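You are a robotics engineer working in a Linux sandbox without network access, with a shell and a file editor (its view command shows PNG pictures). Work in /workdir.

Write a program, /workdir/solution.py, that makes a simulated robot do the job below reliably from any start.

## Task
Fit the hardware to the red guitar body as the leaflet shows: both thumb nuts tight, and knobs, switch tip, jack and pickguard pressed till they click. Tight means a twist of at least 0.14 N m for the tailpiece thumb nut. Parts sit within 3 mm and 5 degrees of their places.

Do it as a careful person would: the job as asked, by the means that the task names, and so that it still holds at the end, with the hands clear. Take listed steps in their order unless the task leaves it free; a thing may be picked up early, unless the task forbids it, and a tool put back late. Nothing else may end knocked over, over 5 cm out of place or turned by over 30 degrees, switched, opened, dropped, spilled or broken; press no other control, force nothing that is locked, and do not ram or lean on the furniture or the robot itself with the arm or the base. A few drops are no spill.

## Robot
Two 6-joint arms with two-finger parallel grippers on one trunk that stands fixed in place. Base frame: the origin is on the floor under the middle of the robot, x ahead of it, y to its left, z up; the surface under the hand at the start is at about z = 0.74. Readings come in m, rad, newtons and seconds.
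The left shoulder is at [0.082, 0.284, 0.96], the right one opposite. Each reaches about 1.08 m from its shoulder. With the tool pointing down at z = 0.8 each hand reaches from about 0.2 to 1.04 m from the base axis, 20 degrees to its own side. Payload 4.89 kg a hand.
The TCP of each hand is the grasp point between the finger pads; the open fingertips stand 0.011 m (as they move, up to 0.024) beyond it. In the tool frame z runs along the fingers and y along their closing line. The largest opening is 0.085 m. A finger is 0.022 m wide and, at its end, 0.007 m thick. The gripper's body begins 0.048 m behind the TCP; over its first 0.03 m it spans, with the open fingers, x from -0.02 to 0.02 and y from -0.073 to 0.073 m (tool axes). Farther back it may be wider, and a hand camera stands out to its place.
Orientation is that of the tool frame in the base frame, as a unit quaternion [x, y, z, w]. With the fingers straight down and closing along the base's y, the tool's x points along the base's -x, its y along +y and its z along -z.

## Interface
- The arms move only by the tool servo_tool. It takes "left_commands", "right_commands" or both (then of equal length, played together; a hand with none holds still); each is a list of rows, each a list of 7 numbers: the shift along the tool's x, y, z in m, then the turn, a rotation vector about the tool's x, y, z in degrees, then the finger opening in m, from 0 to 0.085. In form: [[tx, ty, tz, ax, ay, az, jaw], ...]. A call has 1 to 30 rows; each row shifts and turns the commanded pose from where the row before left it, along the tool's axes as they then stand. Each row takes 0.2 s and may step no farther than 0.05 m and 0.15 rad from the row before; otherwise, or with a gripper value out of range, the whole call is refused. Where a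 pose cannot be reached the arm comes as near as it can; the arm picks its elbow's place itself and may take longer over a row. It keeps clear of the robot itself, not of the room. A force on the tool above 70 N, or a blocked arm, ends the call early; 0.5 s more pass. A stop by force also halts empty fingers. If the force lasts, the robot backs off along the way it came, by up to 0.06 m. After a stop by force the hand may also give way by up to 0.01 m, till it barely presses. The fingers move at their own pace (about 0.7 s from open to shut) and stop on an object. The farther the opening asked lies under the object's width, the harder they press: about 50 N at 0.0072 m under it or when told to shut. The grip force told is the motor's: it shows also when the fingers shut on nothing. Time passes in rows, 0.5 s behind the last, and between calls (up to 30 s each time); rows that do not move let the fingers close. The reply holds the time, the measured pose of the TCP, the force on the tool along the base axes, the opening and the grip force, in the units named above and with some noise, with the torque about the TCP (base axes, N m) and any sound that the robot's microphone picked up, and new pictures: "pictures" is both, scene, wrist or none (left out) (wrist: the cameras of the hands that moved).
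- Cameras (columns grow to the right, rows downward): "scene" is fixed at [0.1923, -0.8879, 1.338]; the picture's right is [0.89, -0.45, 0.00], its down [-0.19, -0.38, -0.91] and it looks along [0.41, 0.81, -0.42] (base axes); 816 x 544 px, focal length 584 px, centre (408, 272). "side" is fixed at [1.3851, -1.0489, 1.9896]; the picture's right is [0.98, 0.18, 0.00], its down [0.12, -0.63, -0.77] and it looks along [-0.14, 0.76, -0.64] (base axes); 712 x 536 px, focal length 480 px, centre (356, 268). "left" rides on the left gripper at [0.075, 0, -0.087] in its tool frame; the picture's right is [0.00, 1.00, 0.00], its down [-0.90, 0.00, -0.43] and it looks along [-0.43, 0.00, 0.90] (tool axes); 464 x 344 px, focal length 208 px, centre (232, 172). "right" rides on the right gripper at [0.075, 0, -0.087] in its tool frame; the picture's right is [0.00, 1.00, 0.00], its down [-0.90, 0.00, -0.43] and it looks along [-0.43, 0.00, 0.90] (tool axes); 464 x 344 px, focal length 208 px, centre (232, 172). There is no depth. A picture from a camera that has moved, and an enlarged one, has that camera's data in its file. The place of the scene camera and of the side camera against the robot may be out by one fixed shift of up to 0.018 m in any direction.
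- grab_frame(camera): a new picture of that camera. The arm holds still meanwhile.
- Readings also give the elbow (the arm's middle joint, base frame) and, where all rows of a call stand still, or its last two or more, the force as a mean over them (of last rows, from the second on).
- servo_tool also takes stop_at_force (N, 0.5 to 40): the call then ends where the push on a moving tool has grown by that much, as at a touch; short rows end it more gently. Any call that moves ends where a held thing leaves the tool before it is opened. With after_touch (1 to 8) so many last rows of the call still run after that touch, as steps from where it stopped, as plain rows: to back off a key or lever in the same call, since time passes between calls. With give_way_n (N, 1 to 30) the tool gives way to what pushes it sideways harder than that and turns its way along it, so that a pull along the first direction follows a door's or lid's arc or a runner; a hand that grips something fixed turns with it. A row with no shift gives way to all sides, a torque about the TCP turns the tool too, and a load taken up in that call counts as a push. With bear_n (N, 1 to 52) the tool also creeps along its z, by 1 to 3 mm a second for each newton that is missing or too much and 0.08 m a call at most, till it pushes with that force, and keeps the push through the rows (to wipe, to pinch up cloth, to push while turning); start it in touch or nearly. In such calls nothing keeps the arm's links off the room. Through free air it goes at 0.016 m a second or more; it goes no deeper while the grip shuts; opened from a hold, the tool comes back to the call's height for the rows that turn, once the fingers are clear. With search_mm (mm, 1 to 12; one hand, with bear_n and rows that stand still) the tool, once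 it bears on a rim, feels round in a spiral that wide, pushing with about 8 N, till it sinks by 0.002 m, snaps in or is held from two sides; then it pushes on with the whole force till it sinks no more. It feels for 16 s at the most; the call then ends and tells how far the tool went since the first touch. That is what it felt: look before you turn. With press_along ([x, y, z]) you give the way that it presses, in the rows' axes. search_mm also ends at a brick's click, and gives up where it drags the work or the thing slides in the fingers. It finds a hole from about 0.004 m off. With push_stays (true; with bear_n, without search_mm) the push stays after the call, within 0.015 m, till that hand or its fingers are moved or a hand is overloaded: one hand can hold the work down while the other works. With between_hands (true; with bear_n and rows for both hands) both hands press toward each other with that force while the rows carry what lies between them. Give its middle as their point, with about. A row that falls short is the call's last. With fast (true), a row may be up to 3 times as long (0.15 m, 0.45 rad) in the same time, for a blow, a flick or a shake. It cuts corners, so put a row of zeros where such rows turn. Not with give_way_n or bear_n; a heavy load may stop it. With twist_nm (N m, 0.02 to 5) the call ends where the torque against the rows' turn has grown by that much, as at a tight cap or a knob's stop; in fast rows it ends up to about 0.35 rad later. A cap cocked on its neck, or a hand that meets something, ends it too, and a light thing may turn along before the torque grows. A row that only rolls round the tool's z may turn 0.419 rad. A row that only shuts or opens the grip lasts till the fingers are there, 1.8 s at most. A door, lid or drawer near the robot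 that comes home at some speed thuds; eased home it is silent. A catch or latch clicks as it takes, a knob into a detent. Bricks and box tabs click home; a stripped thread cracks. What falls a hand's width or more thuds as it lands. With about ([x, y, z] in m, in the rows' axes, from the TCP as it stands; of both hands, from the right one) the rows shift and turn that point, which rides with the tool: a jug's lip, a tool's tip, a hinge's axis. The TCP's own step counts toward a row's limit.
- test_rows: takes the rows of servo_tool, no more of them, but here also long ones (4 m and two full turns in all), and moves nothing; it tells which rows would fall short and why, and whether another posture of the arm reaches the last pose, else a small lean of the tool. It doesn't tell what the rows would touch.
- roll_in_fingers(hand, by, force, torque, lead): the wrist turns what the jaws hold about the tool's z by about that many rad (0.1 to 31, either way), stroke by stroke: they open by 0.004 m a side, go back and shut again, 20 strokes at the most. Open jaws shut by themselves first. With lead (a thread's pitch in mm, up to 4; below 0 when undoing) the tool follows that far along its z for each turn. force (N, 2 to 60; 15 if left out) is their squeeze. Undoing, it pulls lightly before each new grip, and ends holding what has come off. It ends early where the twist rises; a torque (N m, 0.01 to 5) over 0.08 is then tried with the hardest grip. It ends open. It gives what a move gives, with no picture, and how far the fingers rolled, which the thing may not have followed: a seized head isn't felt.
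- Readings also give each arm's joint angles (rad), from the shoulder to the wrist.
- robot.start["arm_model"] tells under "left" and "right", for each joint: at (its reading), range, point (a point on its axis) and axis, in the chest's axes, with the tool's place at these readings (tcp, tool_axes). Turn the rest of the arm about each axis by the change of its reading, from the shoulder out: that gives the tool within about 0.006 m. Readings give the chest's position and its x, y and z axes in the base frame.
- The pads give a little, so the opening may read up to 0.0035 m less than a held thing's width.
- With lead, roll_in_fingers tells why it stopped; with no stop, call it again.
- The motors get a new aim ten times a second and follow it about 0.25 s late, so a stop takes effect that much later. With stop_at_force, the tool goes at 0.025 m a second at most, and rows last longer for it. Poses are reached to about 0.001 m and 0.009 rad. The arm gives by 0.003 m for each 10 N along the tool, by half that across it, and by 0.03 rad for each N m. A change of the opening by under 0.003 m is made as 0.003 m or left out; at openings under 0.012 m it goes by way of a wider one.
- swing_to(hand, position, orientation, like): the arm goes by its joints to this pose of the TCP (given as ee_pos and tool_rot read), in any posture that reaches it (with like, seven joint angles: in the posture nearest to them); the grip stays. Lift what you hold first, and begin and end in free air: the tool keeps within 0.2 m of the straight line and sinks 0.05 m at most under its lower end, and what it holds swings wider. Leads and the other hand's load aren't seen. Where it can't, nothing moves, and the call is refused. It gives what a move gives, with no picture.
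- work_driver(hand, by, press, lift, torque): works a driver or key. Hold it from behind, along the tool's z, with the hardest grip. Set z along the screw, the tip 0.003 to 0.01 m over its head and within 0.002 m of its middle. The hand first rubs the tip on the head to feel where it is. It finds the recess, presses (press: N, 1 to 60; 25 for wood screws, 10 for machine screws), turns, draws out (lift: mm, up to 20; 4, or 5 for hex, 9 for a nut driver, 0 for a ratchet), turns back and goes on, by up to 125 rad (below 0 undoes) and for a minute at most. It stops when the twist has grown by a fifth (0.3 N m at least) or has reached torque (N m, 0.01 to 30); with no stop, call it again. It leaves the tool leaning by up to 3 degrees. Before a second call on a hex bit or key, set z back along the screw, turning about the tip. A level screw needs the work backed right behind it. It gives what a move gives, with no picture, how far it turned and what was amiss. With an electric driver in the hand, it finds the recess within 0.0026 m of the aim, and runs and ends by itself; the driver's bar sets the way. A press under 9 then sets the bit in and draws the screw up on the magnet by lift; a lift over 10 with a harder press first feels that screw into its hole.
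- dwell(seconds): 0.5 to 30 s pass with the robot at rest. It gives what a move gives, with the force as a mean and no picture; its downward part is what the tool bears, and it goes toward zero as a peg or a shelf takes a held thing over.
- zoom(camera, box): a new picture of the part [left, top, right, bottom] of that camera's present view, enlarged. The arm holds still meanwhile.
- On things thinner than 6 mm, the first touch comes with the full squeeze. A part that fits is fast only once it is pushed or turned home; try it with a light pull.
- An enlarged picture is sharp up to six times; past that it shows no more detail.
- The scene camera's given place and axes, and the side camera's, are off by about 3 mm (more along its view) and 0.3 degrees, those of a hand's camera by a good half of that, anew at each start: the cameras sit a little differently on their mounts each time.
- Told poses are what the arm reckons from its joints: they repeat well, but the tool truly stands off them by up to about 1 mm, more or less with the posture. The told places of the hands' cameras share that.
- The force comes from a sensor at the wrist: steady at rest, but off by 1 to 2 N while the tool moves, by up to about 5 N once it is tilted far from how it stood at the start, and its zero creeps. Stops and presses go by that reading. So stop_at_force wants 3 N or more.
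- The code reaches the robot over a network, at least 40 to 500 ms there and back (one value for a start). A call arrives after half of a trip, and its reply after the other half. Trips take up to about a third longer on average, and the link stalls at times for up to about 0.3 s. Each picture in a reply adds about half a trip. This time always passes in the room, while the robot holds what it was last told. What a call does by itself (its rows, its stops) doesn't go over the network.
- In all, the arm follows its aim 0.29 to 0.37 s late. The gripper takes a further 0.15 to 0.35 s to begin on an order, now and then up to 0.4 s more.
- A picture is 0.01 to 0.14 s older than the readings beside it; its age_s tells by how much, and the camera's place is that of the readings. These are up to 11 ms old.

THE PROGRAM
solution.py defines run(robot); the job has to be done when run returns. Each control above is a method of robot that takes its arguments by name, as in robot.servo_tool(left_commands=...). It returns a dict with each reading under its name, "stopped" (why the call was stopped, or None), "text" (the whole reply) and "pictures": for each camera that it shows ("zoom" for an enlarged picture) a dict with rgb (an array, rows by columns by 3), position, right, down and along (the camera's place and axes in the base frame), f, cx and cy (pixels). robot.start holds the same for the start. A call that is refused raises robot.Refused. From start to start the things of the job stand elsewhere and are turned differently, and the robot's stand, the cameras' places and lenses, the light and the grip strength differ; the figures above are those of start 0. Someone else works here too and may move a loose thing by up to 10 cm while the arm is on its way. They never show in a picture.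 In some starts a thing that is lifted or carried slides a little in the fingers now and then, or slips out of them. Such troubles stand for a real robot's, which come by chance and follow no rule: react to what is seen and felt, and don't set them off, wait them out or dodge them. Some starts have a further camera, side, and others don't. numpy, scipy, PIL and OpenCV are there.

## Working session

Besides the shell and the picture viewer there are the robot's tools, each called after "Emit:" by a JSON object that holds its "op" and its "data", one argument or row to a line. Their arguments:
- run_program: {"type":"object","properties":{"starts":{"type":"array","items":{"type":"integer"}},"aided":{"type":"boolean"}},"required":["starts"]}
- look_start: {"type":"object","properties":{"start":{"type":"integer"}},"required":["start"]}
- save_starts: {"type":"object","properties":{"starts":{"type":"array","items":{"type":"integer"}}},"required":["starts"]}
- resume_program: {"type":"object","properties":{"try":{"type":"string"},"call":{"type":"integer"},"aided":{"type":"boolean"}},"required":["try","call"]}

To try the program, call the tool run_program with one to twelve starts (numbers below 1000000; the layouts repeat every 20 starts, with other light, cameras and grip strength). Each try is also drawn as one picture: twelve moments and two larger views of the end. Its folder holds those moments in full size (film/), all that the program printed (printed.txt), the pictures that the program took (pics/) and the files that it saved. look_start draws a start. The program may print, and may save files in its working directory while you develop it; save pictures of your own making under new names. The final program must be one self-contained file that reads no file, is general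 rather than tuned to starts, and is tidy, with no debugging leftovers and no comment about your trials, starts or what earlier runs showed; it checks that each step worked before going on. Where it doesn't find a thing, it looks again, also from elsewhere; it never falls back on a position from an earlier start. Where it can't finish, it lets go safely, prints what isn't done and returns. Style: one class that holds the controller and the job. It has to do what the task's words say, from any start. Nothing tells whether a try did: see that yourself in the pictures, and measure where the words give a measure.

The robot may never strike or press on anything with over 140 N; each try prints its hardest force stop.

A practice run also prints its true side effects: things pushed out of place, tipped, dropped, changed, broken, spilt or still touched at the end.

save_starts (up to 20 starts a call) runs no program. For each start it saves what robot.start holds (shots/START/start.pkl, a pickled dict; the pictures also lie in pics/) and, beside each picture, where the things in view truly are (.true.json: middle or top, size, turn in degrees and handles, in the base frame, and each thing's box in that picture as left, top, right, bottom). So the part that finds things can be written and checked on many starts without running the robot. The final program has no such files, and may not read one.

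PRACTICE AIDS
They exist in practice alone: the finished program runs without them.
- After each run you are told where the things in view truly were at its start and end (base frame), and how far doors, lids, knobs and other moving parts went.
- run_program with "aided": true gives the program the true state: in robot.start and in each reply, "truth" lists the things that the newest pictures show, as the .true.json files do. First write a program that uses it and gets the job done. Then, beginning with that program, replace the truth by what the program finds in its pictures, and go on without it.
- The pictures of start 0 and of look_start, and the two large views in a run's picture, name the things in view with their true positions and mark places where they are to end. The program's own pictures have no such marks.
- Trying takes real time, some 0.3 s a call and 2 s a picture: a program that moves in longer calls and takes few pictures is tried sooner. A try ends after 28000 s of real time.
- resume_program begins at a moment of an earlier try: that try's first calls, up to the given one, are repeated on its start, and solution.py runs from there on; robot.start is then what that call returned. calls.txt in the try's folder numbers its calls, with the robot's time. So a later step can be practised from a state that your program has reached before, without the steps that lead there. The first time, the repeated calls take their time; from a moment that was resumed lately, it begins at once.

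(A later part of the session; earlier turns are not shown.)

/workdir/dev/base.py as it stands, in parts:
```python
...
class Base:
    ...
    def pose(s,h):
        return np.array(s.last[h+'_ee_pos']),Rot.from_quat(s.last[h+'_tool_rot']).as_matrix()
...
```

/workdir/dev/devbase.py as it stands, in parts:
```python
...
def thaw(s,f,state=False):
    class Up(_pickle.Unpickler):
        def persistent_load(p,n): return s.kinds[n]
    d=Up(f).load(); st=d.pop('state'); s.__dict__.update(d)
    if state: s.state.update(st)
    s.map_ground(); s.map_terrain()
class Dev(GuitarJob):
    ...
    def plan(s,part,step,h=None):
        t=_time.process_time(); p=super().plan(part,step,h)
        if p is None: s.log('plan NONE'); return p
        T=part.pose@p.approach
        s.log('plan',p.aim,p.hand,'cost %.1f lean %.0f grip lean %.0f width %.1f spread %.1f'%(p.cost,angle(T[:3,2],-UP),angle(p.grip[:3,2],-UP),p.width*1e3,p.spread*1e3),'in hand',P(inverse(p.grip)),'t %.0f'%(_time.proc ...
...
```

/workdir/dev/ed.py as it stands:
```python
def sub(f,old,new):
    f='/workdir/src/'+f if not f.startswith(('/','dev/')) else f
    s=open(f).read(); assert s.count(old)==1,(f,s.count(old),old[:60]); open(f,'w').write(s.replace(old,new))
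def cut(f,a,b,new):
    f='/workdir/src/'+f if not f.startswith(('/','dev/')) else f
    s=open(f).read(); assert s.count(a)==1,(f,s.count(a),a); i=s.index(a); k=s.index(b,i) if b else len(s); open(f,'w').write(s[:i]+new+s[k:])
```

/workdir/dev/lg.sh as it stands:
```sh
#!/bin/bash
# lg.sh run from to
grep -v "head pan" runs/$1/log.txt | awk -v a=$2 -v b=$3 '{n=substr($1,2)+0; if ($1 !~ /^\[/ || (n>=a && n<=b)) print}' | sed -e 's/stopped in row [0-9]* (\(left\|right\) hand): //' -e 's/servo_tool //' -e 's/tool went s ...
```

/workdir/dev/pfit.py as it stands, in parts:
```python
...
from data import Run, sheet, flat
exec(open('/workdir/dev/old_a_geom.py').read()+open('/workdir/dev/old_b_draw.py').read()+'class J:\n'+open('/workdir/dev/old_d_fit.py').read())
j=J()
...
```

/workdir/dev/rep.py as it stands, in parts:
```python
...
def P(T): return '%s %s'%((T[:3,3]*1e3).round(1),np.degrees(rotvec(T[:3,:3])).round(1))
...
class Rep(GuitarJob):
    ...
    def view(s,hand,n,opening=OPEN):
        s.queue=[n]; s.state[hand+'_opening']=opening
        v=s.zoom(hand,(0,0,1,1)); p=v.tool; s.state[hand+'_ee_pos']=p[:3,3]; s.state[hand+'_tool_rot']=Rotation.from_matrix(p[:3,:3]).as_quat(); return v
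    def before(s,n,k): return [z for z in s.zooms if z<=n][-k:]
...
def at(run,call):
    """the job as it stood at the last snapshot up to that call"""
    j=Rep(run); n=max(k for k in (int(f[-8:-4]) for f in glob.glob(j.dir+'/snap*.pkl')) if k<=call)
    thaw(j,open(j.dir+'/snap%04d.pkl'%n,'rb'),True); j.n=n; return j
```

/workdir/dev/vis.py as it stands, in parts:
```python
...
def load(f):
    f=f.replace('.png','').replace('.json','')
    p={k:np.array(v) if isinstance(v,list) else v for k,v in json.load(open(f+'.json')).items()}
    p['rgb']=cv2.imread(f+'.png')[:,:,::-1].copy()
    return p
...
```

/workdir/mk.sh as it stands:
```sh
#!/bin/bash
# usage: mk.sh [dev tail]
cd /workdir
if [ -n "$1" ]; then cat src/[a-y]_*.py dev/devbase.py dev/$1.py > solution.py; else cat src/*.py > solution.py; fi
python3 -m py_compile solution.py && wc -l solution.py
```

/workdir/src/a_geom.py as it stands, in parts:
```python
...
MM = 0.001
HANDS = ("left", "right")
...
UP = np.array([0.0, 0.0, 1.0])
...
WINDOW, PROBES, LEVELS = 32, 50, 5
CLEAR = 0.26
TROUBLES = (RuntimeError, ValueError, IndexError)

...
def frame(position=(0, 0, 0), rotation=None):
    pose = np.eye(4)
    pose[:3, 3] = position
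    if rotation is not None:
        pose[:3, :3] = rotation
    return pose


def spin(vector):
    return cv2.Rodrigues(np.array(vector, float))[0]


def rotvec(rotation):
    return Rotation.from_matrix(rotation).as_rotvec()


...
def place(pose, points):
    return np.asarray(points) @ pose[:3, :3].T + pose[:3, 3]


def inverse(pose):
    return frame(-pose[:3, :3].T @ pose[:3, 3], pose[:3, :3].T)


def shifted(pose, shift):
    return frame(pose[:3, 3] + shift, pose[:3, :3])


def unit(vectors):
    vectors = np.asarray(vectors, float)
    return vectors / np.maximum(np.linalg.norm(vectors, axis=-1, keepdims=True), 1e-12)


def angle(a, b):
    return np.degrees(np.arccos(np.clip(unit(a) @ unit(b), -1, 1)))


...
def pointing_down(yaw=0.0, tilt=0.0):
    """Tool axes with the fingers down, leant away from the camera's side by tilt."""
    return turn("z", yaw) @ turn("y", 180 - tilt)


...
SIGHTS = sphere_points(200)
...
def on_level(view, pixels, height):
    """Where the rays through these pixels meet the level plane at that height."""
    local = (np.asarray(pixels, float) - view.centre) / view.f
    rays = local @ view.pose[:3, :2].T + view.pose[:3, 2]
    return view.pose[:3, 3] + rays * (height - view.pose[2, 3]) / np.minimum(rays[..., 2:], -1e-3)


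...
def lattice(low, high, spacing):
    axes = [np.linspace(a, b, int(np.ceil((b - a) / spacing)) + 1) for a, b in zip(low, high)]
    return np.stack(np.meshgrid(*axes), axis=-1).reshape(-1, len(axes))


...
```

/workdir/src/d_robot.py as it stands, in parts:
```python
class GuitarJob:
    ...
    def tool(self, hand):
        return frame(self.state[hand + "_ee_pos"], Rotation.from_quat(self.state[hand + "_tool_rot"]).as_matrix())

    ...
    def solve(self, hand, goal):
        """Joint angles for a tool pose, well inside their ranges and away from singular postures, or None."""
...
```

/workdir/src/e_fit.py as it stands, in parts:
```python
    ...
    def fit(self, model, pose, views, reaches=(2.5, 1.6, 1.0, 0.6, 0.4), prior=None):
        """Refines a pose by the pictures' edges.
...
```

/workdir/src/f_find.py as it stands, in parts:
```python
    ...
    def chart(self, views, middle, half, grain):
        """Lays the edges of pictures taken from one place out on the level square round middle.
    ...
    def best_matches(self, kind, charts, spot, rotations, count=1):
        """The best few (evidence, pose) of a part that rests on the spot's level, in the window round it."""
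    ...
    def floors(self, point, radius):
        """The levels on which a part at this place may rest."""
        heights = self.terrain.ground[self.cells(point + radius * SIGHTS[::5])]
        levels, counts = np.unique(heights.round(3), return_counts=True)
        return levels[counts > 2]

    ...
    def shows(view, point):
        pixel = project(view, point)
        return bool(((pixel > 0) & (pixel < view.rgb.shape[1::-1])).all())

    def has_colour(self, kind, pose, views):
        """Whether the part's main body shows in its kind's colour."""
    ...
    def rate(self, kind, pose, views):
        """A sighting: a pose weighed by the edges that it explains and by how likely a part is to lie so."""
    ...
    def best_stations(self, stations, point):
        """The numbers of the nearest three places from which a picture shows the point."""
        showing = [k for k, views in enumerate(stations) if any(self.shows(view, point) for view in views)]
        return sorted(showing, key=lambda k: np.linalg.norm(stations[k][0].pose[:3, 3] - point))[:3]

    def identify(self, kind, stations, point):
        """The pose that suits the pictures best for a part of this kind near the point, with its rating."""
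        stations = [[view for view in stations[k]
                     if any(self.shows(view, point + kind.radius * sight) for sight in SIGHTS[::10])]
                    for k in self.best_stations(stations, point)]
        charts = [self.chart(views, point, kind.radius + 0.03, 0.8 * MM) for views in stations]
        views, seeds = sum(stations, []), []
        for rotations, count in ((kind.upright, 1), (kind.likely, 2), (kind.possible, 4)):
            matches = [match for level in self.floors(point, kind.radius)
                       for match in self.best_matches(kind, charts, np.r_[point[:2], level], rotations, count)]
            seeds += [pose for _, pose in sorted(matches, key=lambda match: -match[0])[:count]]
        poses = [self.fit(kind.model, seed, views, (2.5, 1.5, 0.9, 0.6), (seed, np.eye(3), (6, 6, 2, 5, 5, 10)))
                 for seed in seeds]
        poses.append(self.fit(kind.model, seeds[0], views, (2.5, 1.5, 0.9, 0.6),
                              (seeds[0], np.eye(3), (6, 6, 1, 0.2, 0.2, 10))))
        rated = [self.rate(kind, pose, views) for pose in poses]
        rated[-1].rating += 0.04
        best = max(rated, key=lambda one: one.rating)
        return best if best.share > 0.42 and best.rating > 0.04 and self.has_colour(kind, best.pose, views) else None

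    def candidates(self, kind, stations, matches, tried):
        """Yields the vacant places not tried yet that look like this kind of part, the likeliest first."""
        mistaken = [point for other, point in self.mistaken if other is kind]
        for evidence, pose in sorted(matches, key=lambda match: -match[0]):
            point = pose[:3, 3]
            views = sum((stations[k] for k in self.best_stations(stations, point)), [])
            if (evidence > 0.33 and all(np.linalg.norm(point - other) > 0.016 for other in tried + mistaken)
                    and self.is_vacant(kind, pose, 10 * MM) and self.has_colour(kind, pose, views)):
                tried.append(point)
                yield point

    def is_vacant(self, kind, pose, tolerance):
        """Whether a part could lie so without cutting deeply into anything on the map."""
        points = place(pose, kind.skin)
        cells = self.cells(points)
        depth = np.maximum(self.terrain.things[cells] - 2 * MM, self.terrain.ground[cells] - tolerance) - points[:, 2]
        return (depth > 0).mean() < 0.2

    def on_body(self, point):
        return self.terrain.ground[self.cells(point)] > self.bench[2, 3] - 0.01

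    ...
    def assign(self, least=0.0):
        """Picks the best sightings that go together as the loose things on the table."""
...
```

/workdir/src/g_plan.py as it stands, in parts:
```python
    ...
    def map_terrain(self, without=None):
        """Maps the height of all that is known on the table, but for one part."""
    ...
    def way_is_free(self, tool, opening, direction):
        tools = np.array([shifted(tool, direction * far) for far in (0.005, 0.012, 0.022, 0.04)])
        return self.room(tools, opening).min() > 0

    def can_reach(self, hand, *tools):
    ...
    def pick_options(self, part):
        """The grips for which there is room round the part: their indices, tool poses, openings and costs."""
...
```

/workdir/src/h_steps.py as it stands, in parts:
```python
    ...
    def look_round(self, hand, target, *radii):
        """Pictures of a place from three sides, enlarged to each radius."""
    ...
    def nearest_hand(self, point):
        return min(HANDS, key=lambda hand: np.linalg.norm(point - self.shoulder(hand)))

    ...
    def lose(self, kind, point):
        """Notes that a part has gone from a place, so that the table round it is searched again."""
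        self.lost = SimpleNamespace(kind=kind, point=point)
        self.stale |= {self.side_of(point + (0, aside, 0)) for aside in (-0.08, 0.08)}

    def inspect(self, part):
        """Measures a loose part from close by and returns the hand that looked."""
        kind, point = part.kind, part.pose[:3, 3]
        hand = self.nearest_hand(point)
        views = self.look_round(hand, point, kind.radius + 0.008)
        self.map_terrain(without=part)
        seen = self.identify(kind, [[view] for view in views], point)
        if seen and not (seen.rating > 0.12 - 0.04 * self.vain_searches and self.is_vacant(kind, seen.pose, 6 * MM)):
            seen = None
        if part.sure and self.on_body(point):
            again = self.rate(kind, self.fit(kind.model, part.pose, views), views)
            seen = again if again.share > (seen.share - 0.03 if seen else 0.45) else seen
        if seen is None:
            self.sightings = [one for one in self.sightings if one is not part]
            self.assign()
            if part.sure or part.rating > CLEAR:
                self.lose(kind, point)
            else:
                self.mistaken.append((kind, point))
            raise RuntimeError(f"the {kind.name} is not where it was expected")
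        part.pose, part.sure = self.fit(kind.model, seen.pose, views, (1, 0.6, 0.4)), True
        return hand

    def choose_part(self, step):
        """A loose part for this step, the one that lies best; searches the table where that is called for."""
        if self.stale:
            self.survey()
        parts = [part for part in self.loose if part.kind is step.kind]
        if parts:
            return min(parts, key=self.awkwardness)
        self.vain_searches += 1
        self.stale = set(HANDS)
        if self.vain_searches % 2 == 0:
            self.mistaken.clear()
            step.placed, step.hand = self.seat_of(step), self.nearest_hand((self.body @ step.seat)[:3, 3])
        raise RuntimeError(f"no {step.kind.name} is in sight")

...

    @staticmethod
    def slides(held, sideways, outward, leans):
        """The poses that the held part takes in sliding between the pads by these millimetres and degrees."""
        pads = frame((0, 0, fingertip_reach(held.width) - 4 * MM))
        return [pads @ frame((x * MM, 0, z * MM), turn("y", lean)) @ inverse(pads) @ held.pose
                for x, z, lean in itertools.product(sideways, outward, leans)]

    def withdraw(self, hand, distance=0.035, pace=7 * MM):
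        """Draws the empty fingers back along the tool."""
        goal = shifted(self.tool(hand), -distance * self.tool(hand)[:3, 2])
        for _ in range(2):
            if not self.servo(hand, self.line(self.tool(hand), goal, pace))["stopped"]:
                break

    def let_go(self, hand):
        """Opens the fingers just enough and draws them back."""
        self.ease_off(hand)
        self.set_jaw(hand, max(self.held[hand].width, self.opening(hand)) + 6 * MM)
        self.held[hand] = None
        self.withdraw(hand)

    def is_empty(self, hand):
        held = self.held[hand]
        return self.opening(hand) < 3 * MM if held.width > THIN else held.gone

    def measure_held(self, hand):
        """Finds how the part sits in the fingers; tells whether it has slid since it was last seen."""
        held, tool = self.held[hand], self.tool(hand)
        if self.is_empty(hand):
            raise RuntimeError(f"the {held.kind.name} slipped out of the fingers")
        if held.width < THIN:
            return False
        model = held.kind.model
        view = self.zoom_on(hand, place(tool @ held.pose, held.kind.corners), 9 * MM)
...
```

```bash
cd /workdir && dev/lg.sh 014_start158 440 620 170 | grep -v "^\[.*  >" | head -70
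```

```text
[450 1211s]   held 0.80  [ 0.8 -0.1  0.2] [-0.4 -0.5  0.1] w 15.9
[457 1224s]   body 0.79 [-1.   0.4 -0.5] [ 0.  -0.   0.1]
[458 1224s]   held 0.81  [ 0.1  0.1 -0.1] [-0.3  0.  -0.1] w 15.9
[462 1234s]     over [-0.7  0.2 21. ] F [-0.8  0.1 -0.2] w 15.9
[463 1237s]     felt [-0.4  0.  16.4] F [-0.9  0.3 -0.4] w 15.9
[464 1243s]     felt [-0.2 -0.1  1.1] F [-2.9 -1.2  9.3] w 15.9
[465 1246s]     pressed [-0.7 -0.3 -0.5] F [-10.8  -8.1  45.1] w 15.9
[476 1262s]   body 0.67 [ 0.   0.1 -0. ] [ 0.  -0.  -0.1]
[476 1262s] EXAM jack ok share 0.90 aside 0.2 above 0.6 lean 0.1 fast | truth d [0.3 0.3 0. ] tilt 0
[482 1276s] inspect control plate [ 886.2 -316.3  761.7] tilt 23.3 share 0.70 rating 0.48 | truth d [ 0.2 -0.3  0.7] tilt 24
[482 1276s] plan NONE
[482 1276s] PUSH right lean 0 [ 872.6 -393.1  785.2] [ 6.9 39.4  0. ]
[494 1309s] inspect control plate [ 891.5 -283.7  755.7] tilt 1.2 share 0.51 rating 0.25 | truth d [-1.5 23.3 -0.3] tilt 0
[494 1309s] plan seat right cost 6.1 lean 1 grip lean 0 width 29.2 spread 37.0 in hand [-0.  -0.  18.7] [-180.   -0.   -0.] t 0
[497 1318s]   last look 0.54
[509 1345s]   held 0.48  [-0.4  0.2  0.1] [0.4 0.4 0.1] w 29.1
[516 1361s]   body 0.83 [-1.1 -0.  -0.4] [ 0.  -0.  -0.1]
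[517 1361s]   held 0.50 SLID [-0.3 -0.3  0.3] [ 0.3  1.  -0.3] w 28.8
[524 1375s]   body 0.83 [-0.2  0.3  0.1] [ 0. -0. -0.]
[525 1375s]   held 0.51  [-0.2  0.   0.1] [0.5 0.1 0. ] w 28.8
[529 1386s]     over [-0.1 -0.  16.7] F [ 0.7  0.7 -0.7] w 28.8
[530 1388s]     felt [ 0.1 -0.  14.2] F [0.3 0.3 1.1] w 28.8
[531 1391s]     felt [-0.1 -0.  13.8] F [0.2 0.7 0.3] w 28.8
[532 1398s]     searched [-1.  -0.9  5.1] F [1.2 0.6 0.3] w 28.8
[543 1413s]   body 0.57 [ 1.3 -0.4  0.3] [-0.  -0.   0.1]
[543 1413s] EXAM control plate ok share 0.61 aside 2.5 above 6.3 lean 8.7  | truth d [  0.5 -23.2  -3.2] tilt 9
[543 1413s] TROUBLE the control plate does not sit right
[550 1435s] inspect control plate [646.3  71.9 795.5] tilt 8.5  | truth d [  0.3 -24.1  -2.5] tilt 9
[550 1435s] plan seat left cost 5.0 lean 9 grip lean 0 width 29.2 spread 43.0 in hand [ 0.   0.  18.7] [  -0. -180.   -0.] t 0
[553 1443s]   last look 0.50
[565 1469s]   held 0.48 SLID [-0.3  0.2  0.1] [ 0.4 -1.4  0.2] w 28.8
[572 1481s]   body 0.76 [ 2.2 -0.9  0.2] [0. 0. 0.]
[573 1481s]   held 0.48  [ 0.  -0.  -0.2] [ 0.8  0.3 -0.1] w 28.8
[577 1493s]     over [-0.1 -0.3 16.9] F [ 1.  -0.1 -0.4] w 28.8
[578 1495s]     felt [ 0.1 -0.1 14.3] F [0.6 0.3 1.3] w 28.8
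[579 1500s]     felt [ 0.2 -0.7  4.7] F [1.  0.7 2.1] w 28.8
[590 1515s]   body 0.54 [-1.1  0.6  0.4] [-0. -0.  0.]
[590 1515s] EXAM control plate ok share 0.54 aside 1.4 above 6.1 lean 8.2  | truth d [  0.9 -24.1  -1.9] tilt 8
[590 1515s] TROUBLE the control plate does not sit right
[596 1527s] inspect control plate [646.   67.1 794.9] tilt 8.0  | truth d [  1.  -24.9  -2.1] tilt 8
[596 1527s] plan seat left cost 5.0 lean 8 grip lean 0 width 29.2 spread 43.0 in hand [ 0.   0.  18.7] [  -0. -180.   -0.] t 0
[599 1535s]   last look 0.50
[611 1561s]   held 0.50 SLID [1.3 0.1 0.5] [ 0.3 -0.6  0.1] w 29.1
[618 1573s]   body 0.73 [ 1.1 -0.6 -0.2] [ 0.  0. -0.]
[619 1573s]   held 0.49  [ 0.2 -0.  -0. ] [0.3 0.5 0. ] w 28.8
```

```bash
cd /workdir && cp -r src /tmp/src_014 && python3 - <<'E'
exec(open('dev/ed.py').read())
sub('a_geom.py','CLEAR = 0.26\n','CLEAR, GOOD_FIT = 0.26, 0.63\n')
cut('f_find.py','    def identify(self','    def candidates(self','''    @staticmethod
    def rocked(kind, pose):
        """The poses that a long part takes as either end is raised or lowered."""
        axis = unit(np.cross(UP, pose[:3, 0]))
        pivots = [frame(place(pose, (end * kind.radius, 0, 0))) for end in (0.8, -0.8)]
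        return [pivot @ frame(rotation=spin(axis * np.radians(degrees))) @ inverse(pivot) @ pose
                for pivot in pivots for degrees in (4, -4, 8, -8)]

    def refine(self, kind, seeds, views, spreads=(6, 6, 2, 5, 5, 10)):
        """Fits each seed to the pictures and returns the best sighting."""
        poses = [self.fit(kind.model, seed, views, (2.5, 1.5, 0.9, 0.6), (seed, np.eye(3), spreads)) for seed in seeds]
        return max((self.rate(kind, pose, views) for pose in poses), key=lambda one: one.rating)

    def identify(self, kind, stations, point, spread=0.0):
        """The best sighting of a part of this kind near the point, or as much farther off as spread, or None."""
        stations = [[view for view in stations[k]
                     if any(self.shows(view, point + kind.radius * sight) for sight in SIGHTS[::10])]
                    for k in self.best_stations(stations, point)]
        charts = [self.chart(views, point, kind.radius + spread + 0.03, 0.8 * MM) for views in stations]
        spots = [np.r_[spot, level] for spot in lattice(point[:2] - spread, point[:2] + spread, 0.025)
                 for level in self.floors(np.r_[spot, 0], kind.radius)]
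        views, seeds = sum(stations, []), []
        for rotations, count in ((kind.upright, 1), (kind.likely, 2), (kind.possible, 4)):
            matches = [match for spot in spots for match in self.best_matches(kind, charts, spot, rotations, count)]
            seeds += [pose for _, pose in sorted(matches, key=lambda match: -match[0])[:count * (2 if spread else 1)]]
        best, flat = self.refine(kind, seeds, views), self.refine(kind, seeds[:1], views, (6, 6, 1, 0.2, 0.2, 10))
        if not kind.round and 0.36 < best.share < GOOD_FIT:
            best = self.refine(kind, [best.pose, *self.rocked(kind, best.pose)], views)
        flat.rating += 0.04
        best = max(best, flat, key=lambda one: one.rating)
        return best if best.share > 0.42 and best.rating > 0.04 and self.has_colour(kind, best.pose, views) else None

''')
cut('h_steps.py','    def inspect(self, part):','    def choose_part(self','''    def recognise(self, part, views, spread):
        """The best credible sighting of a loose part in close views of its place, or None."""
        kind, point = part.kind, part.pose[:3, 3]
        seen = self.identify(kind, [[view] for view in views], point, spread)
        if seen and not (seen.rating > 0.12 - 0.04 * self.vain_searches and self.is_vacant(kind, seen.pose, 6 * MM)):
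            seen = None
        again = self.rate(kind, self.fit(kind.model, part.pose, views), views)
        if (part.sure or part.rating > CLEAR) and again.share > (seen.share if seen else 0.48) + (
                -0.03 if self.on_body(point) else 0.1):
            return again
        return seen

    def inspect(self, part):
        """Measures a loose part from close by and returns the hand that looked."""
        kind, point = part.kind, part.pose[:3, 3]
        hand, seen = self.nearest_hand(point), None
        for spread in (0, 0.024):
            if seen is None or seen.share < GOOD_FIT:
                views = self.look_round(hand, point, kind.radius + 0.008 + spread)
                self.map_terrain(without=part)
                seen = max(filter(None, (seen, self.recognise(part, views, spread))), default=None,
                           key=lambda one: one.share)
        if seen is None:
            self.sightings = [one for one in self.sightings if one is not part]
            self.assign()
            if part.sure or part.rating > CLEAR:
                self.lose(kind, point)
            else:
                self.mistaken.append((kind, point))
            raise RuntimeError(f"the {kind.name} is not where it was expected")
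        part.pose, part.sure = self.fit(kind.model, seen.pose, views, (1, 0.6, 0.4)), True
        return hand

''')
E
cat > /tmp/t5.py <<'E'
exec(open('/workdir/dev/rep.py').read())
np.set_printoptions(precision=1)
def test(run,call,name,hand):
    j=at(run,call-1); kind=j.kinds[name]
    views=[j.view(hand,n) for n in j.before(call,3)]
    mid=on_level(views[1],np.array(views[1].rgb.shape[1::-1])/2,0.755)
    part=min([p for p in j.loose if p.kind is kind],key=lambda p:np.linalg.norm(p.pose[:3,3]-mid),default=None)
    if part is None: print('no part'); return
    j.map_terrain(without=part)
    for spread in (0,0.024):
        t=time.time(); s=j.recognise(part,views,spread)
        print(run,call,name,spread,'%.1fs'%(time.time()-t),s and (P(s.pose),'tilt %.0f %.2f %.2f'%(angle(s.pose[:3,2],UP),s.share,s.rating)))
test('014_start151',251,'tailpiece','left')
test('014_start151',382,'tailpiece','left')
test('014_start151',416,'tailpiece','left')
test('014_start151',422,'tailpiece','left')
test('014_start158',494,'control plate','right')
test('014_start158',550,'control plate','left')
E
export OMP_NUM_THREADS=1; python3 /tmp/t5.py
```

```text
014_start151 251 tailpiece 0 1.4s ('[543.7 176.5 752.7] [ -7.  -12.3  60.7]', 'tilt 13 0.58 0.26')
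014_start151 251 tailpiece 0.024 4.2s ('[543.7 176.5 752.7] [ -7.  -12.3  60.7]', 'tilt 13 0.58 0.26')
no part
no part
014_start151 422 tailpiece 0 0.6s None
014_start151 422 tailpiece 0.024 3.2s None
014_start158 494 control plate 0 2.6s ('[ 891.5 -283.7  755.8] [-0.3 -0.1 95.1]', 'tilt 0 0.51 0.25')
014_start158 494 control plate 0.024 9.3s ('[ 893.7 -307.6  755.9] [  0.1  -0.2 -84.8]', 'tilt 0 0.76 0.49')
014_start158 550 control plate 0 1.5s ('[646.3  71.9 795.5] [  7.9   5.3 -90. ]', 'tilt 9 0.55 0.00')
014_start158 550 control plate 0.024 8.2s ('[646.3  95.5 799. ] [ 5.6 -8.  89.7]', 'tilt 9 0.80 0.20')
```

```bash
cd /workdir && dev/lg.sh 014_start157 60 100 250 | head -30; cat > /tmp/t6.py <<'E'
exec(open('/workdir/dev/rep.py').read())
j=at('014_start157',73); print(j.n)
part=[p for p in j.loose if p.kind.name=='black pickup'][0]; kind=part.kind; print(P(part.pose),part.pose[:3,:3].round(2).tolist(),part.sure)
j.map_terrain(without=part)
index,tools,spreads,costs=j.pick_options(part)
print(len(index))
for k in np.argsort(costs)[:40]:
    T=tools[k]; print('%.1f'%costs[k],'lean %.0f'%angle(T[:3,2],-UP),'spread %.0f'%(spreads[k]*1e3),T[:3,3]*1e3,(T[:3,2]).round(2).tolist(),[(j.can_reach(h,T),j.can_reach(h,shifted(T,0.05*UP)),j.can_reach(h,shifted(T,-0.04*T[:3,2]))) for h in HANDS[:1]],j.way_is_free(T,spreads[k],-T[:3,2]))
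p=j.plan(part,j.steps[0]); T=part.pose@p.approach; print(p.aim,p.hand,p.cost,P(T),T[:3,2].round(2).tolist(),j.solve(p.hand,T).round(2).tolist())
print(j.robot.start['arm_model']['left']['range'])
cv2.imwrite('/workdir/view/a.png',(np.clip((j.terrain.near[400:900,800:1400]-0.738)/0.06,0,1)*255).astype(np.uint8))
E
OMP_NUM_THREADS=1 python3 /tmp/t6.py
```

```text
[66 48s] SURVEY ['left', 'right'] 90s bridge [640. 209. 756.] t0 0.81/0.65; black pickup [944. 267. 757.] t19 0.81/0.61; cream pickup [846. 205. 762.] t0 0.76/0.55; pickguard [ 706. -350.  759.] t6 0.85/0.52; control plate [ 955. -334.  762.] t6 0.74
[73 91s] inspect black pickup [944.4 266.1 757.2] tilt 19.1 share 0.77 rating 0.49 | truth d [-0.6  0.1  0.2] tilt 20
[73 91s] plan pass left cost 17.7 lean 62 grip lean 60 width 34.3 spread 48.0 in hand [ 6.   0.  40.3] [  0. 120.   0.] t 3
[75 99s] TROUBLE the left hand fell short of its goal
[81 106s] inspect black pickup [944.5 265.9 757. ] tilt 19.2 share 0.76 rating 0.48 | truth d [-0.5 -0.1  0. ] tilt 20
[81 106s] plan pass left cost 17.7 lean 61 grip lean 60 width 34.3 spread 48.0 in hand [ 6.   0.  40.3] [  0. 120.   0.] t 2
[83 112s] TROUBLE the left hand fell short of its goal
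[89 119s] inspect black pickup [944.5 266.  757.2] tilt 19.1 share 0.77 rating 0.49 | truth d [-0.5  0.   0.2] tilt 20
[89 119s] plan pass left cost 17.7 lean 61 grip lean 60 width 34.3 spread 48.0 in hand [ 6.   0.  40.3] [  0. 120.   0.] t 2
[91 124s] TROUBLE the left hand fell short of its goal
[97 131s] inspect black pickup [944.5 266.  757.1] tilt 19.6 share 0.72 rating 0.43 | truth d [-0.5 -0.   0.1] tilt 20
[97 131s] plan pass left cost 17.6 lean 61 grip lean 60 width 34.3 spread 48.0 in hand [ 6.   0.  40.3] [  0. 120.   0.] t 2
[99 137s] TROUBLE the left hand fell short of its goal
8Traceback (most recent call last):
  File "/tmp/t6.py", line 3, in <module>
    part=[p for p in j.loose if p.kind.name=='black pickup'][0]; kind=part.kind; print(P(part.pose),part.pose[:3,:3].round(2).tolist(),part.sure)
         ~~~~~~~~~~~~~~~~~~~~~~~~~~~~~~~~~~~~~~~~~~~~~~~~~~~^^^
IndexError: list index out of range
```

```bash
cd /workdir && sed -i "s/at('014_start157',73)/at('014_start157',76)/" /tmp/t6.py && OMP_NUM_THREADS=1 python3 /tmp/t6.py; sed -n 70,80p runs/014_start157/calls.txt
```

```text
75
[944.4 266.1 757.2] [14.4 16.1 97.2] [[-0.14, -0.94, 0.32], [0.99, -0.14, 0.04], [0.0, 0.33, 0.95]] True
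436
2.1 lean 19 spread 48 [951.6 267.1 777.8] [-0.32, -0.04, -0.95] [(False, False, False)] True
2.1 lean 19 spread 48 [952.6 267.2 780.6] [-0.32, -0.04, -0.95] [(False, False, False)] True
2.1 lean 19 spread 48 [952.6 267.2 780.6] [-0.32, -0.04, -0.95] [(False, False, False)] True
2.1 lean 19 spread 48 [951.6 267.1 777.8] [-0.32, -0.04, -0.95] [(False, False, False)] True
2.4 lean 24 spread 48 [951.3 273.6 779.6] [-0.28, -0.3, -0.91] [(False, False, False)] True
2.4 lean 24 spread 48 [951.3 273.6 779.6] [-0.28, -0.3, -0.91] [(False, False, False)] True
2.4 lean 24 spread 48 [953.2 260.7 779.5] [-0.35, 0.22, -0.91] [(False, False, False)] True
2.4 lean 24 spread 48 [953.2 260.7 779.5] [-0.35, 0.22, -0.91] [(False, False, False)] True
2.5 lean 19 spread 48 [953.3 267.3 782.5] [-0.32, -0.04, -0.95] [(False, False, False)] True
2.5 lean 19 spread 48 [953.3 267.3 782.5] [-0.32, -0.04, -0.95] [(False, False, False)] True
2.6 lean 19 spread 48 [949.9 278.9 777.8] [-0.32, -0.04, -0.95] [(False, False, False)] True
2.6 lean 19 spread 48 [949.9 278.9 777.8] [-0.32, -0.04, -0.95] [(False, False, False)] True
2.6 lean 19 spread 48 [953.3 255.2 777.7] [-0.32, -0.04, -0.95] [(False, False, False)] True
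2.6 lean 19 spread 48 [953.3 255.2 777.7] [-0.32, -0.04, -0.95] [(False, False, False)] True
2.6 lean 19 spread 48 [954.3 255.3 780.5] [-0.32, -0.04, -0.95] [(False, False, False)] True
2.6 lean 19 spread 48 [954.3 255.3 780.5] [-0.32, -0.04, -0.95] [(False, False, False)] True
2.6 lean 19 spread 48 [950.9 279.1 780.7] [-0.32, -0.04, -0.95] [(False, False, False)] True
2.6 lean 19 spread 48 [950.9 279.1 780.7] [-0.32, -0.04, -0.95] [(False, False, False)] True
2.6 lean 24 spread 48 [952.2 274.4 782.3] [-0.28, -0.3, -0.91] [(False, False, False)] True
2.6 lean 24 spread 48 [952.2 274.4 782.3] [-0.28, -0.3, -0.91] [(False, False, False)] True
2.7 lean 24 spread 48 [954.2 260.1 782.2] [-0.35, 0.22, -0.91] [(False, False, False)] True
2.7 lean 24 spread 48 [954.2 260.1 782.2] [-0.35, 0.22, -0.91] [(False, False, False)] True
2.9 lean 24 spread 48 [953.  261.7 779.5] [-0.28, -0.3, -0.91] [(False, False, False)] True
2.9 lean 24 spread 48 [949.6 285.4 779.6] [-0.28, -0.3, -0.91] [(False, False, False)] True
2.9 lean 24 spread 48 [949.6 285.4 779.6] [-0.28, -0.3, -0.91] [(False, False, False)] True
2.9 lean 24 spread 48 [953.  261.7 779.5] [-0.28, -0.3, -0.91] [(False, False, False)] True
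2.9 lean 24 spread 48 [951.5 272.6 779.5] [-0.35, 0.22, -0.91] [(False, False, False)] True
2.9 lean 24 spread 48 [951.5 272.6 779.5] [-0.35, 0.22, -0.91] [(False, False, False)] True
2.9 lean 24 spread 48 [954.9 248.9 779.4] [-0.35, 0.22, -0.91] [(False, False, False)] True
2.9 lean 24 spread 48 [954.9 248.9 779.4] [-0.35, 0.22, -0.91] [(False, False, False)] True
3.0 lean 19 spread 48 [953.7 267.3 783.9] [-0.32, -0.04, -0.95] [(False, False, False)] True
3.0 lean 19 spread 48 [953.7 267.3 783.9] [-0.32, -0.04, -0.95] [(False, False, False)] True
3.0 lean 19 spread 48 [951.6 279.2 782.5] [-0.32, -0.04, -0.95] [(False, False, False)] True
3.0 lean 19 spread 48 [955.  255.4 782.4] [-0.32, -0.04, -0.95] [(False, False, False)] True
3.0 lean 19 spread 48 [955.  255.4 782.4] [-0.32, -0.04, -0.95] [(False, False, False)] True
3.0 lean 19 spread 48 [951.6 279.2 782.5] [-0.32, -0.04, -0.95] [(False, False, False)] True
3.0 lean 19 spread 48 [948.5 288.8 777.9] [-0.32, -0.04, -0.95] [(False, False, False)] True
3.0 lean 19 spread 48 [954.7 245.3 777.7] [-0.32, -0.04, -0.95] [(False, False, False)] True
3.0 lean 19 spread 48 [954.7 245.3 777.7] [-0.32, -0.04, -0.95] [(False, False, False)] True
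3.0 lean 19 spread 48 [948.5 288.8 777.9] [-0.32, -0.04, -0.95] [(False, False, False)] True
pass left 19.679220410731958 [943.9 304.3 771.5] [100.1 -71.1  39.6] [-0.04, -0.88, -0.48] [-0.26, 1.41, 0.0, 0.39, 1.3, 0.57, 1.37]
[[-2.96706, 2.96706], [-1.65806, 1.95477], [0.0, 0.0], [0.03491, 2.86234], [-1.15192, 4.76475], [-2.96706, 2.96706], [-3.05433, 3.05433]]
70 88.6 s servo_tool
71 88.7 s zoom
72 91.0 s servo_tool
73 91.1 s zoom
74 97.8 s servo_tool
75 98.8 s servo_tool
76 100.7 s servo_tool
77 100.8 s zoom
78 103.1 s servo_tool
79 103.2 s zoom
80 105.5 s servo_tool
```

```bash
cd /workdir && cat dev/y1.py; ls runs/014_start157 | head -20; ls runs/014_start157/snap* | head
```

```text
def run(robot):
    j=GuitarJob.__new__(GuitarJob); j.robot=robot; j.state=dict(robot.start); j.jaw={'right':0.0}; j.held=dict.fromkeys(HANDS); j.clicks=0
    call=j.call
    def logged(c,**a):
        r=call(c,**a); print(np.array(r['right_ee_pos'])*1e3,np.array(r['right_force']),'%.1f'%(r['right_opening']*1e3),r.get('stopped')); return r
    j.call=logged
    j.bear_down('right',45); j.set_jaw('right',0.0178)
calls.txt
film
film.png
log.txt
o0066_map.png
o0073_insp_black_pickup.jpg
o0081_insp_black_pickup.jpg
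o0089_insp_black_pickup.jpg
o0097_insp_black_pickup.jpg
o0105_insp_black_pickup.jpg
o0113_insp_black_pickup.jpg
o0121_insp_black_pickup.jpg
o0129_insp_black_pickup.jpg
o0137_insp_black_pickup.jpg
o0145_insp_black_pickup.jpg
o0153_insp_black_pickup.jpg
o0161_insp_black_pickup.jpg
o0169_insp_black_pickup.jpg
o0177_insp_black_pickup.jpg
o0185_insp_black_pickup.jpg
runs/014_start157/snap0008.pkl
runs/014_start157/snap0075.pkl
runs/014_start157/snap0083.pkl
runs/014_start157/snap0091.pkl
runs/014_start157/snap0099.pkl
runs/014_start157/snap0107.pkl
runs/014_start157/snap0115.pkl
runs/014_start157/snap0123.pkl
runs/014_start157/snap0131.pkl
runs/014_start157/snap0139.pkl
```

```bash
cd /workdir && cat >> dev/devbase.py <<'E'
def resumed(robot,run,snap):
    """the job of an earlier try, at one of its snapshots"""
    class Proxy:
        def __getattr__(p,n): return getattr(robot,n)
    r=Proxy(); d='/workdir/runs/'+run; r.start=_pickle.load(open(d+'/start.pkl','rb'))
    j=Dev(r); thaw(j,open(d+'/snap%04d.pkl'%snap,'rb'),True); j.state.update({k:v for k,v in robot.start.items() if k!='pictures'}); return j
E
cat > dev/y2.py <<'E'
def run(robot):
    j=resumed(robot,'014_start157',75)
    part=[p for p in j.loose if p.kind.name=='black pickup'][0]
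    print('now',P(j.tool('left')),np.array(j.state['left_joint angles']).round(2).tolist())
    plan=j.plan(part,j.steps[0],'left'); goal=part.pose@plan.approach@frame((0,0,-0.04)); print('goal',P(goal),j.solve('left',goal).round(2).tolist())
    def test(goal):
        s=inverse(j.tool('left'))@goal
        r=robot.test_rows(left_commands=[[*s[:3,3].tolist(),*np.degrees(rotvec(s[:3,:3])).tolist(),0.05]]); print('   ',r['text'][:500].replace('\n',' | '))
    test(goal); test(part.pose@plan.approach)
    j.map_terrain(without=part)
    index,tools,spreads,costs=j.pick_options(part)
    for k in np.argsort(costs)[:4]: print(P(tools[k])); test(tools[k])
    for x in (0.93,0.94,0.95,0.96,0.97,0.98,0.99,1.0):
        T=frame((x,0.267,0.778),pointing_down(0,0)); s=j.solve('left',T); print(x,s if s is None else s.round(2).tolist()); test(T)
E
./mk.sh y2
```

```text
2366 solution.py
```

Emit:
{"op": "resume_program", "data": {
  "try": "014_start157",
  "call": 75,
  "aided": true
}}

```text
start 157: the program ran to its end; ended at 110 s after 14 calls; force stops 0; side effects: none; picture: runs/017_start157/film.png
truly, at the start (base frame, m): cream bar pickup middle [0.847, 0.205, 0.761], turned -34.0 degrees; black bar pickup middle [0.945, 0.266, 0.757], turned 8.0 degrees; six-saddle bridge middle [0.641, 0.209, 0.755], turned 104.0 degrees; stop tailpiece middle [0.676, 0.339, 0.754], turned 99.0 degrees; control plate middle [0.955, -0.334, 0.761], turned 12.0 degrees; amber control knob middle [0.819, -0.332, 0.757], turned -89.0 degrees; amber control knob middle [0.858, -0.351, 0.757], turned 176.0 degrees; amber control knob middle [0.709, -0.473, 0.753], turned -99.0 degrees; tailpiece thumb nut middle [0.788, 0.291, 0.754], turned 50.0 degrees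; tailpiece thumb nut middle [0.612, 0.278, 0.754], turned 15.0 degrees; switch tip middle [0.611, -0.283, 0.755], turned 46.0 degrees; output jack cup middle [0.946, -0.471, 0.752], turned 59.0 degrees; raised pickguard middle [0.706, -0.35, 0.758], turned 161.0 degrees; guitar work board middle [0.765, -0.06, 0.752], turned -90.0 degrees; half-size guitar body middle [0.784, -0.055, 0.779], turned -90.0 degrees
truly, at the end (base frame, m): cream bar pickup middle [0.847, 0.205, 0.761], turned -34.0 degrees; black bar pickup middle [0.945, 0.266, 0.757], turned 8.0 degrees; six-saddle bridge middle [0.641, 0.209, 0.755], turned 104.0 degrees; stop tailpiece middle [0.676, 0.339, 0.754], turned 99.0 degrees; control plate middle [0.955, -0.334, 0.761], turned 12.0 degrees; amber control knob middle [0.819, -0.332, 0.757], turned -89.0 degrees; amber control knob middle [0.858, -0.351, 0.757], turned 176.0 degrees; amber control knob middle [0.709, -0.473, 0.753], turned -99.0 degrees; tailpiece thumb nut middle [0.788, 0.291, 0.754], turned 50.0 degrees; tailpiece thumb nut middle [0.612, 0.278, 0.754], turned 15.0 degrees; switch tip middle [0.611, -0.283, 0.755], turned 46.0 degrees; output jack cup middle [0.946, -0.471, 0.752], turned 59.0 degrees; raised pickguard middle [0.706, -0.35, 0.758], turned 161.0 degrees; blue pedal lead middle [0.964, 0.403, 0.743]; blue patch plug middle [0.855, 0.382, 0.747], turned -90.0 degrees; blue patch plug middle [0.855, 0.424, 0.747], turned -90.0 degrees
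 m and 1.728 rad; another posture of the arm reaches the last pose)
    left hand would fall short: row 1 (row 1: joint 3 at its end (1 is at the shoulder); short by 0.107 m and 1.728 rad; another posture of the arm reaches the last pose)
[951.6 267.1 777.8] [-108.7 -125.5   20.8]
    left hand would fall short: row 1 (row 1: joint 3 at its end (1 is at the shoulder); short by 0.074 m and 1.518 rad; no clear posture reaches the last pose from here; it does with the tool turned by [0.07, -0.524, 0.0] rad about the base axes)
[952.6 267.2 780.6] [-108.7 -125.5   20.8]
    left hand would fall short: row 1 (row 1: joint 3 at its end (1 is at the shoulder); short by 0.071 m and 1.518 rad; no clear posture reaches the last pose from here; it does with the tool turned by [0.07, -0.524, 0.0] rad about the base axes)
[952.6 267.2 780.6] [ 124.5 -107.9  -18.4]
    left hand would fall short: row 1 (row 1: joint 3 at its end (1 is at the shoulder); short by 0.068 m and 1.326 rad; no clear posture reaches the last pose from here; it does with the tool turned by [0.07, -0.524, 0.0] rad about the base axes)
[951.6 267.1 777.8] [ 124.5 -107.9  -18.4]
    left hand would fall short: row 1 (row 1: joint 3 at its end (1 is at the shoulder); short by 0.07 m and 1.326 rad; no clear posture reaches the last pose from here; it does with the tool turned by [0.07, -0.524, 0.0] rad about the base axes)
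0.93 [0.02, 1.19, 0.0, 0.64, 1.83, 1.57, 0.02]
    every row is in reach
0.94 [0.02, 1.23, 0.0, 0.56, 1.79, 1.57, 0.02]
    every row is in reach
0.95 [0.02, 1.27, 0.0, 0.46, 1.74, 1.57, 0.02]
    every row is in reach
0.96 [0.02, 1.33, 0.0, 0.34, 1.67, 1.57, 0.02]
    every row is in reach
0.97 None
    every row is in reach
0.98 None
    left hand would fall short: row 1 (row 1: joint 3 at its end (1 is at the shoulder); short by 0.054 m and 0.244 rad; no clear posture reaches the last pose from here; it does with the tool turned by [0.0, -0.524, 0.0] rad about the base axes)
0.99 None
    left hand would fall short: row 1 (row 1: joint 3 at its end (1 is at the shoulder); short by 0.075 m and 0.332 rad; no clear posture reaches the last pose from here; it does with the tool turned by [0.0, -0.524, 0.0] rad about the base axes)
1.0 None
    left hand would fall short: row 1 (row 1: joint 3 at its end (1 is at the shoulder); short by 0.078 m and 0.332 rad; no clear posture reaches the last pose from here; it does with the tool turned by [0.0, -0.524, 0.0] rad about the base axes)
```

```bash
cd /workdir && head -5 runs/017_start157/printed.txt | cut -c1-400
```

```text
now [967.7 222.9 845.6] [  23.  -175.5   21.2] [0.0, 1.41, 0.0, 0.02, 1.44, 1.33, 0.27]
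goal [945.5 339.4 790.6] [100.1 -71.1  39.6] [-0.3, 1.44, 0.0, 0.27, 1.16, 0.59, 1.31]
    left hand would fall short: row 1 (row 1: joint 3 at its end (1 is at the shoulder); short by 0.125 m and 1.728 rad; another posture of the arm reaches the last pose)
    left hand would fall short: row 1 (row 1: joint 3 at its end (1 is at the shoulder); short by 0.107 m and 1.728 rad; another posture of the arm reaches the last pose)
[951.6 267.1 777.8] [-108.7 -125.5   20.8]
```

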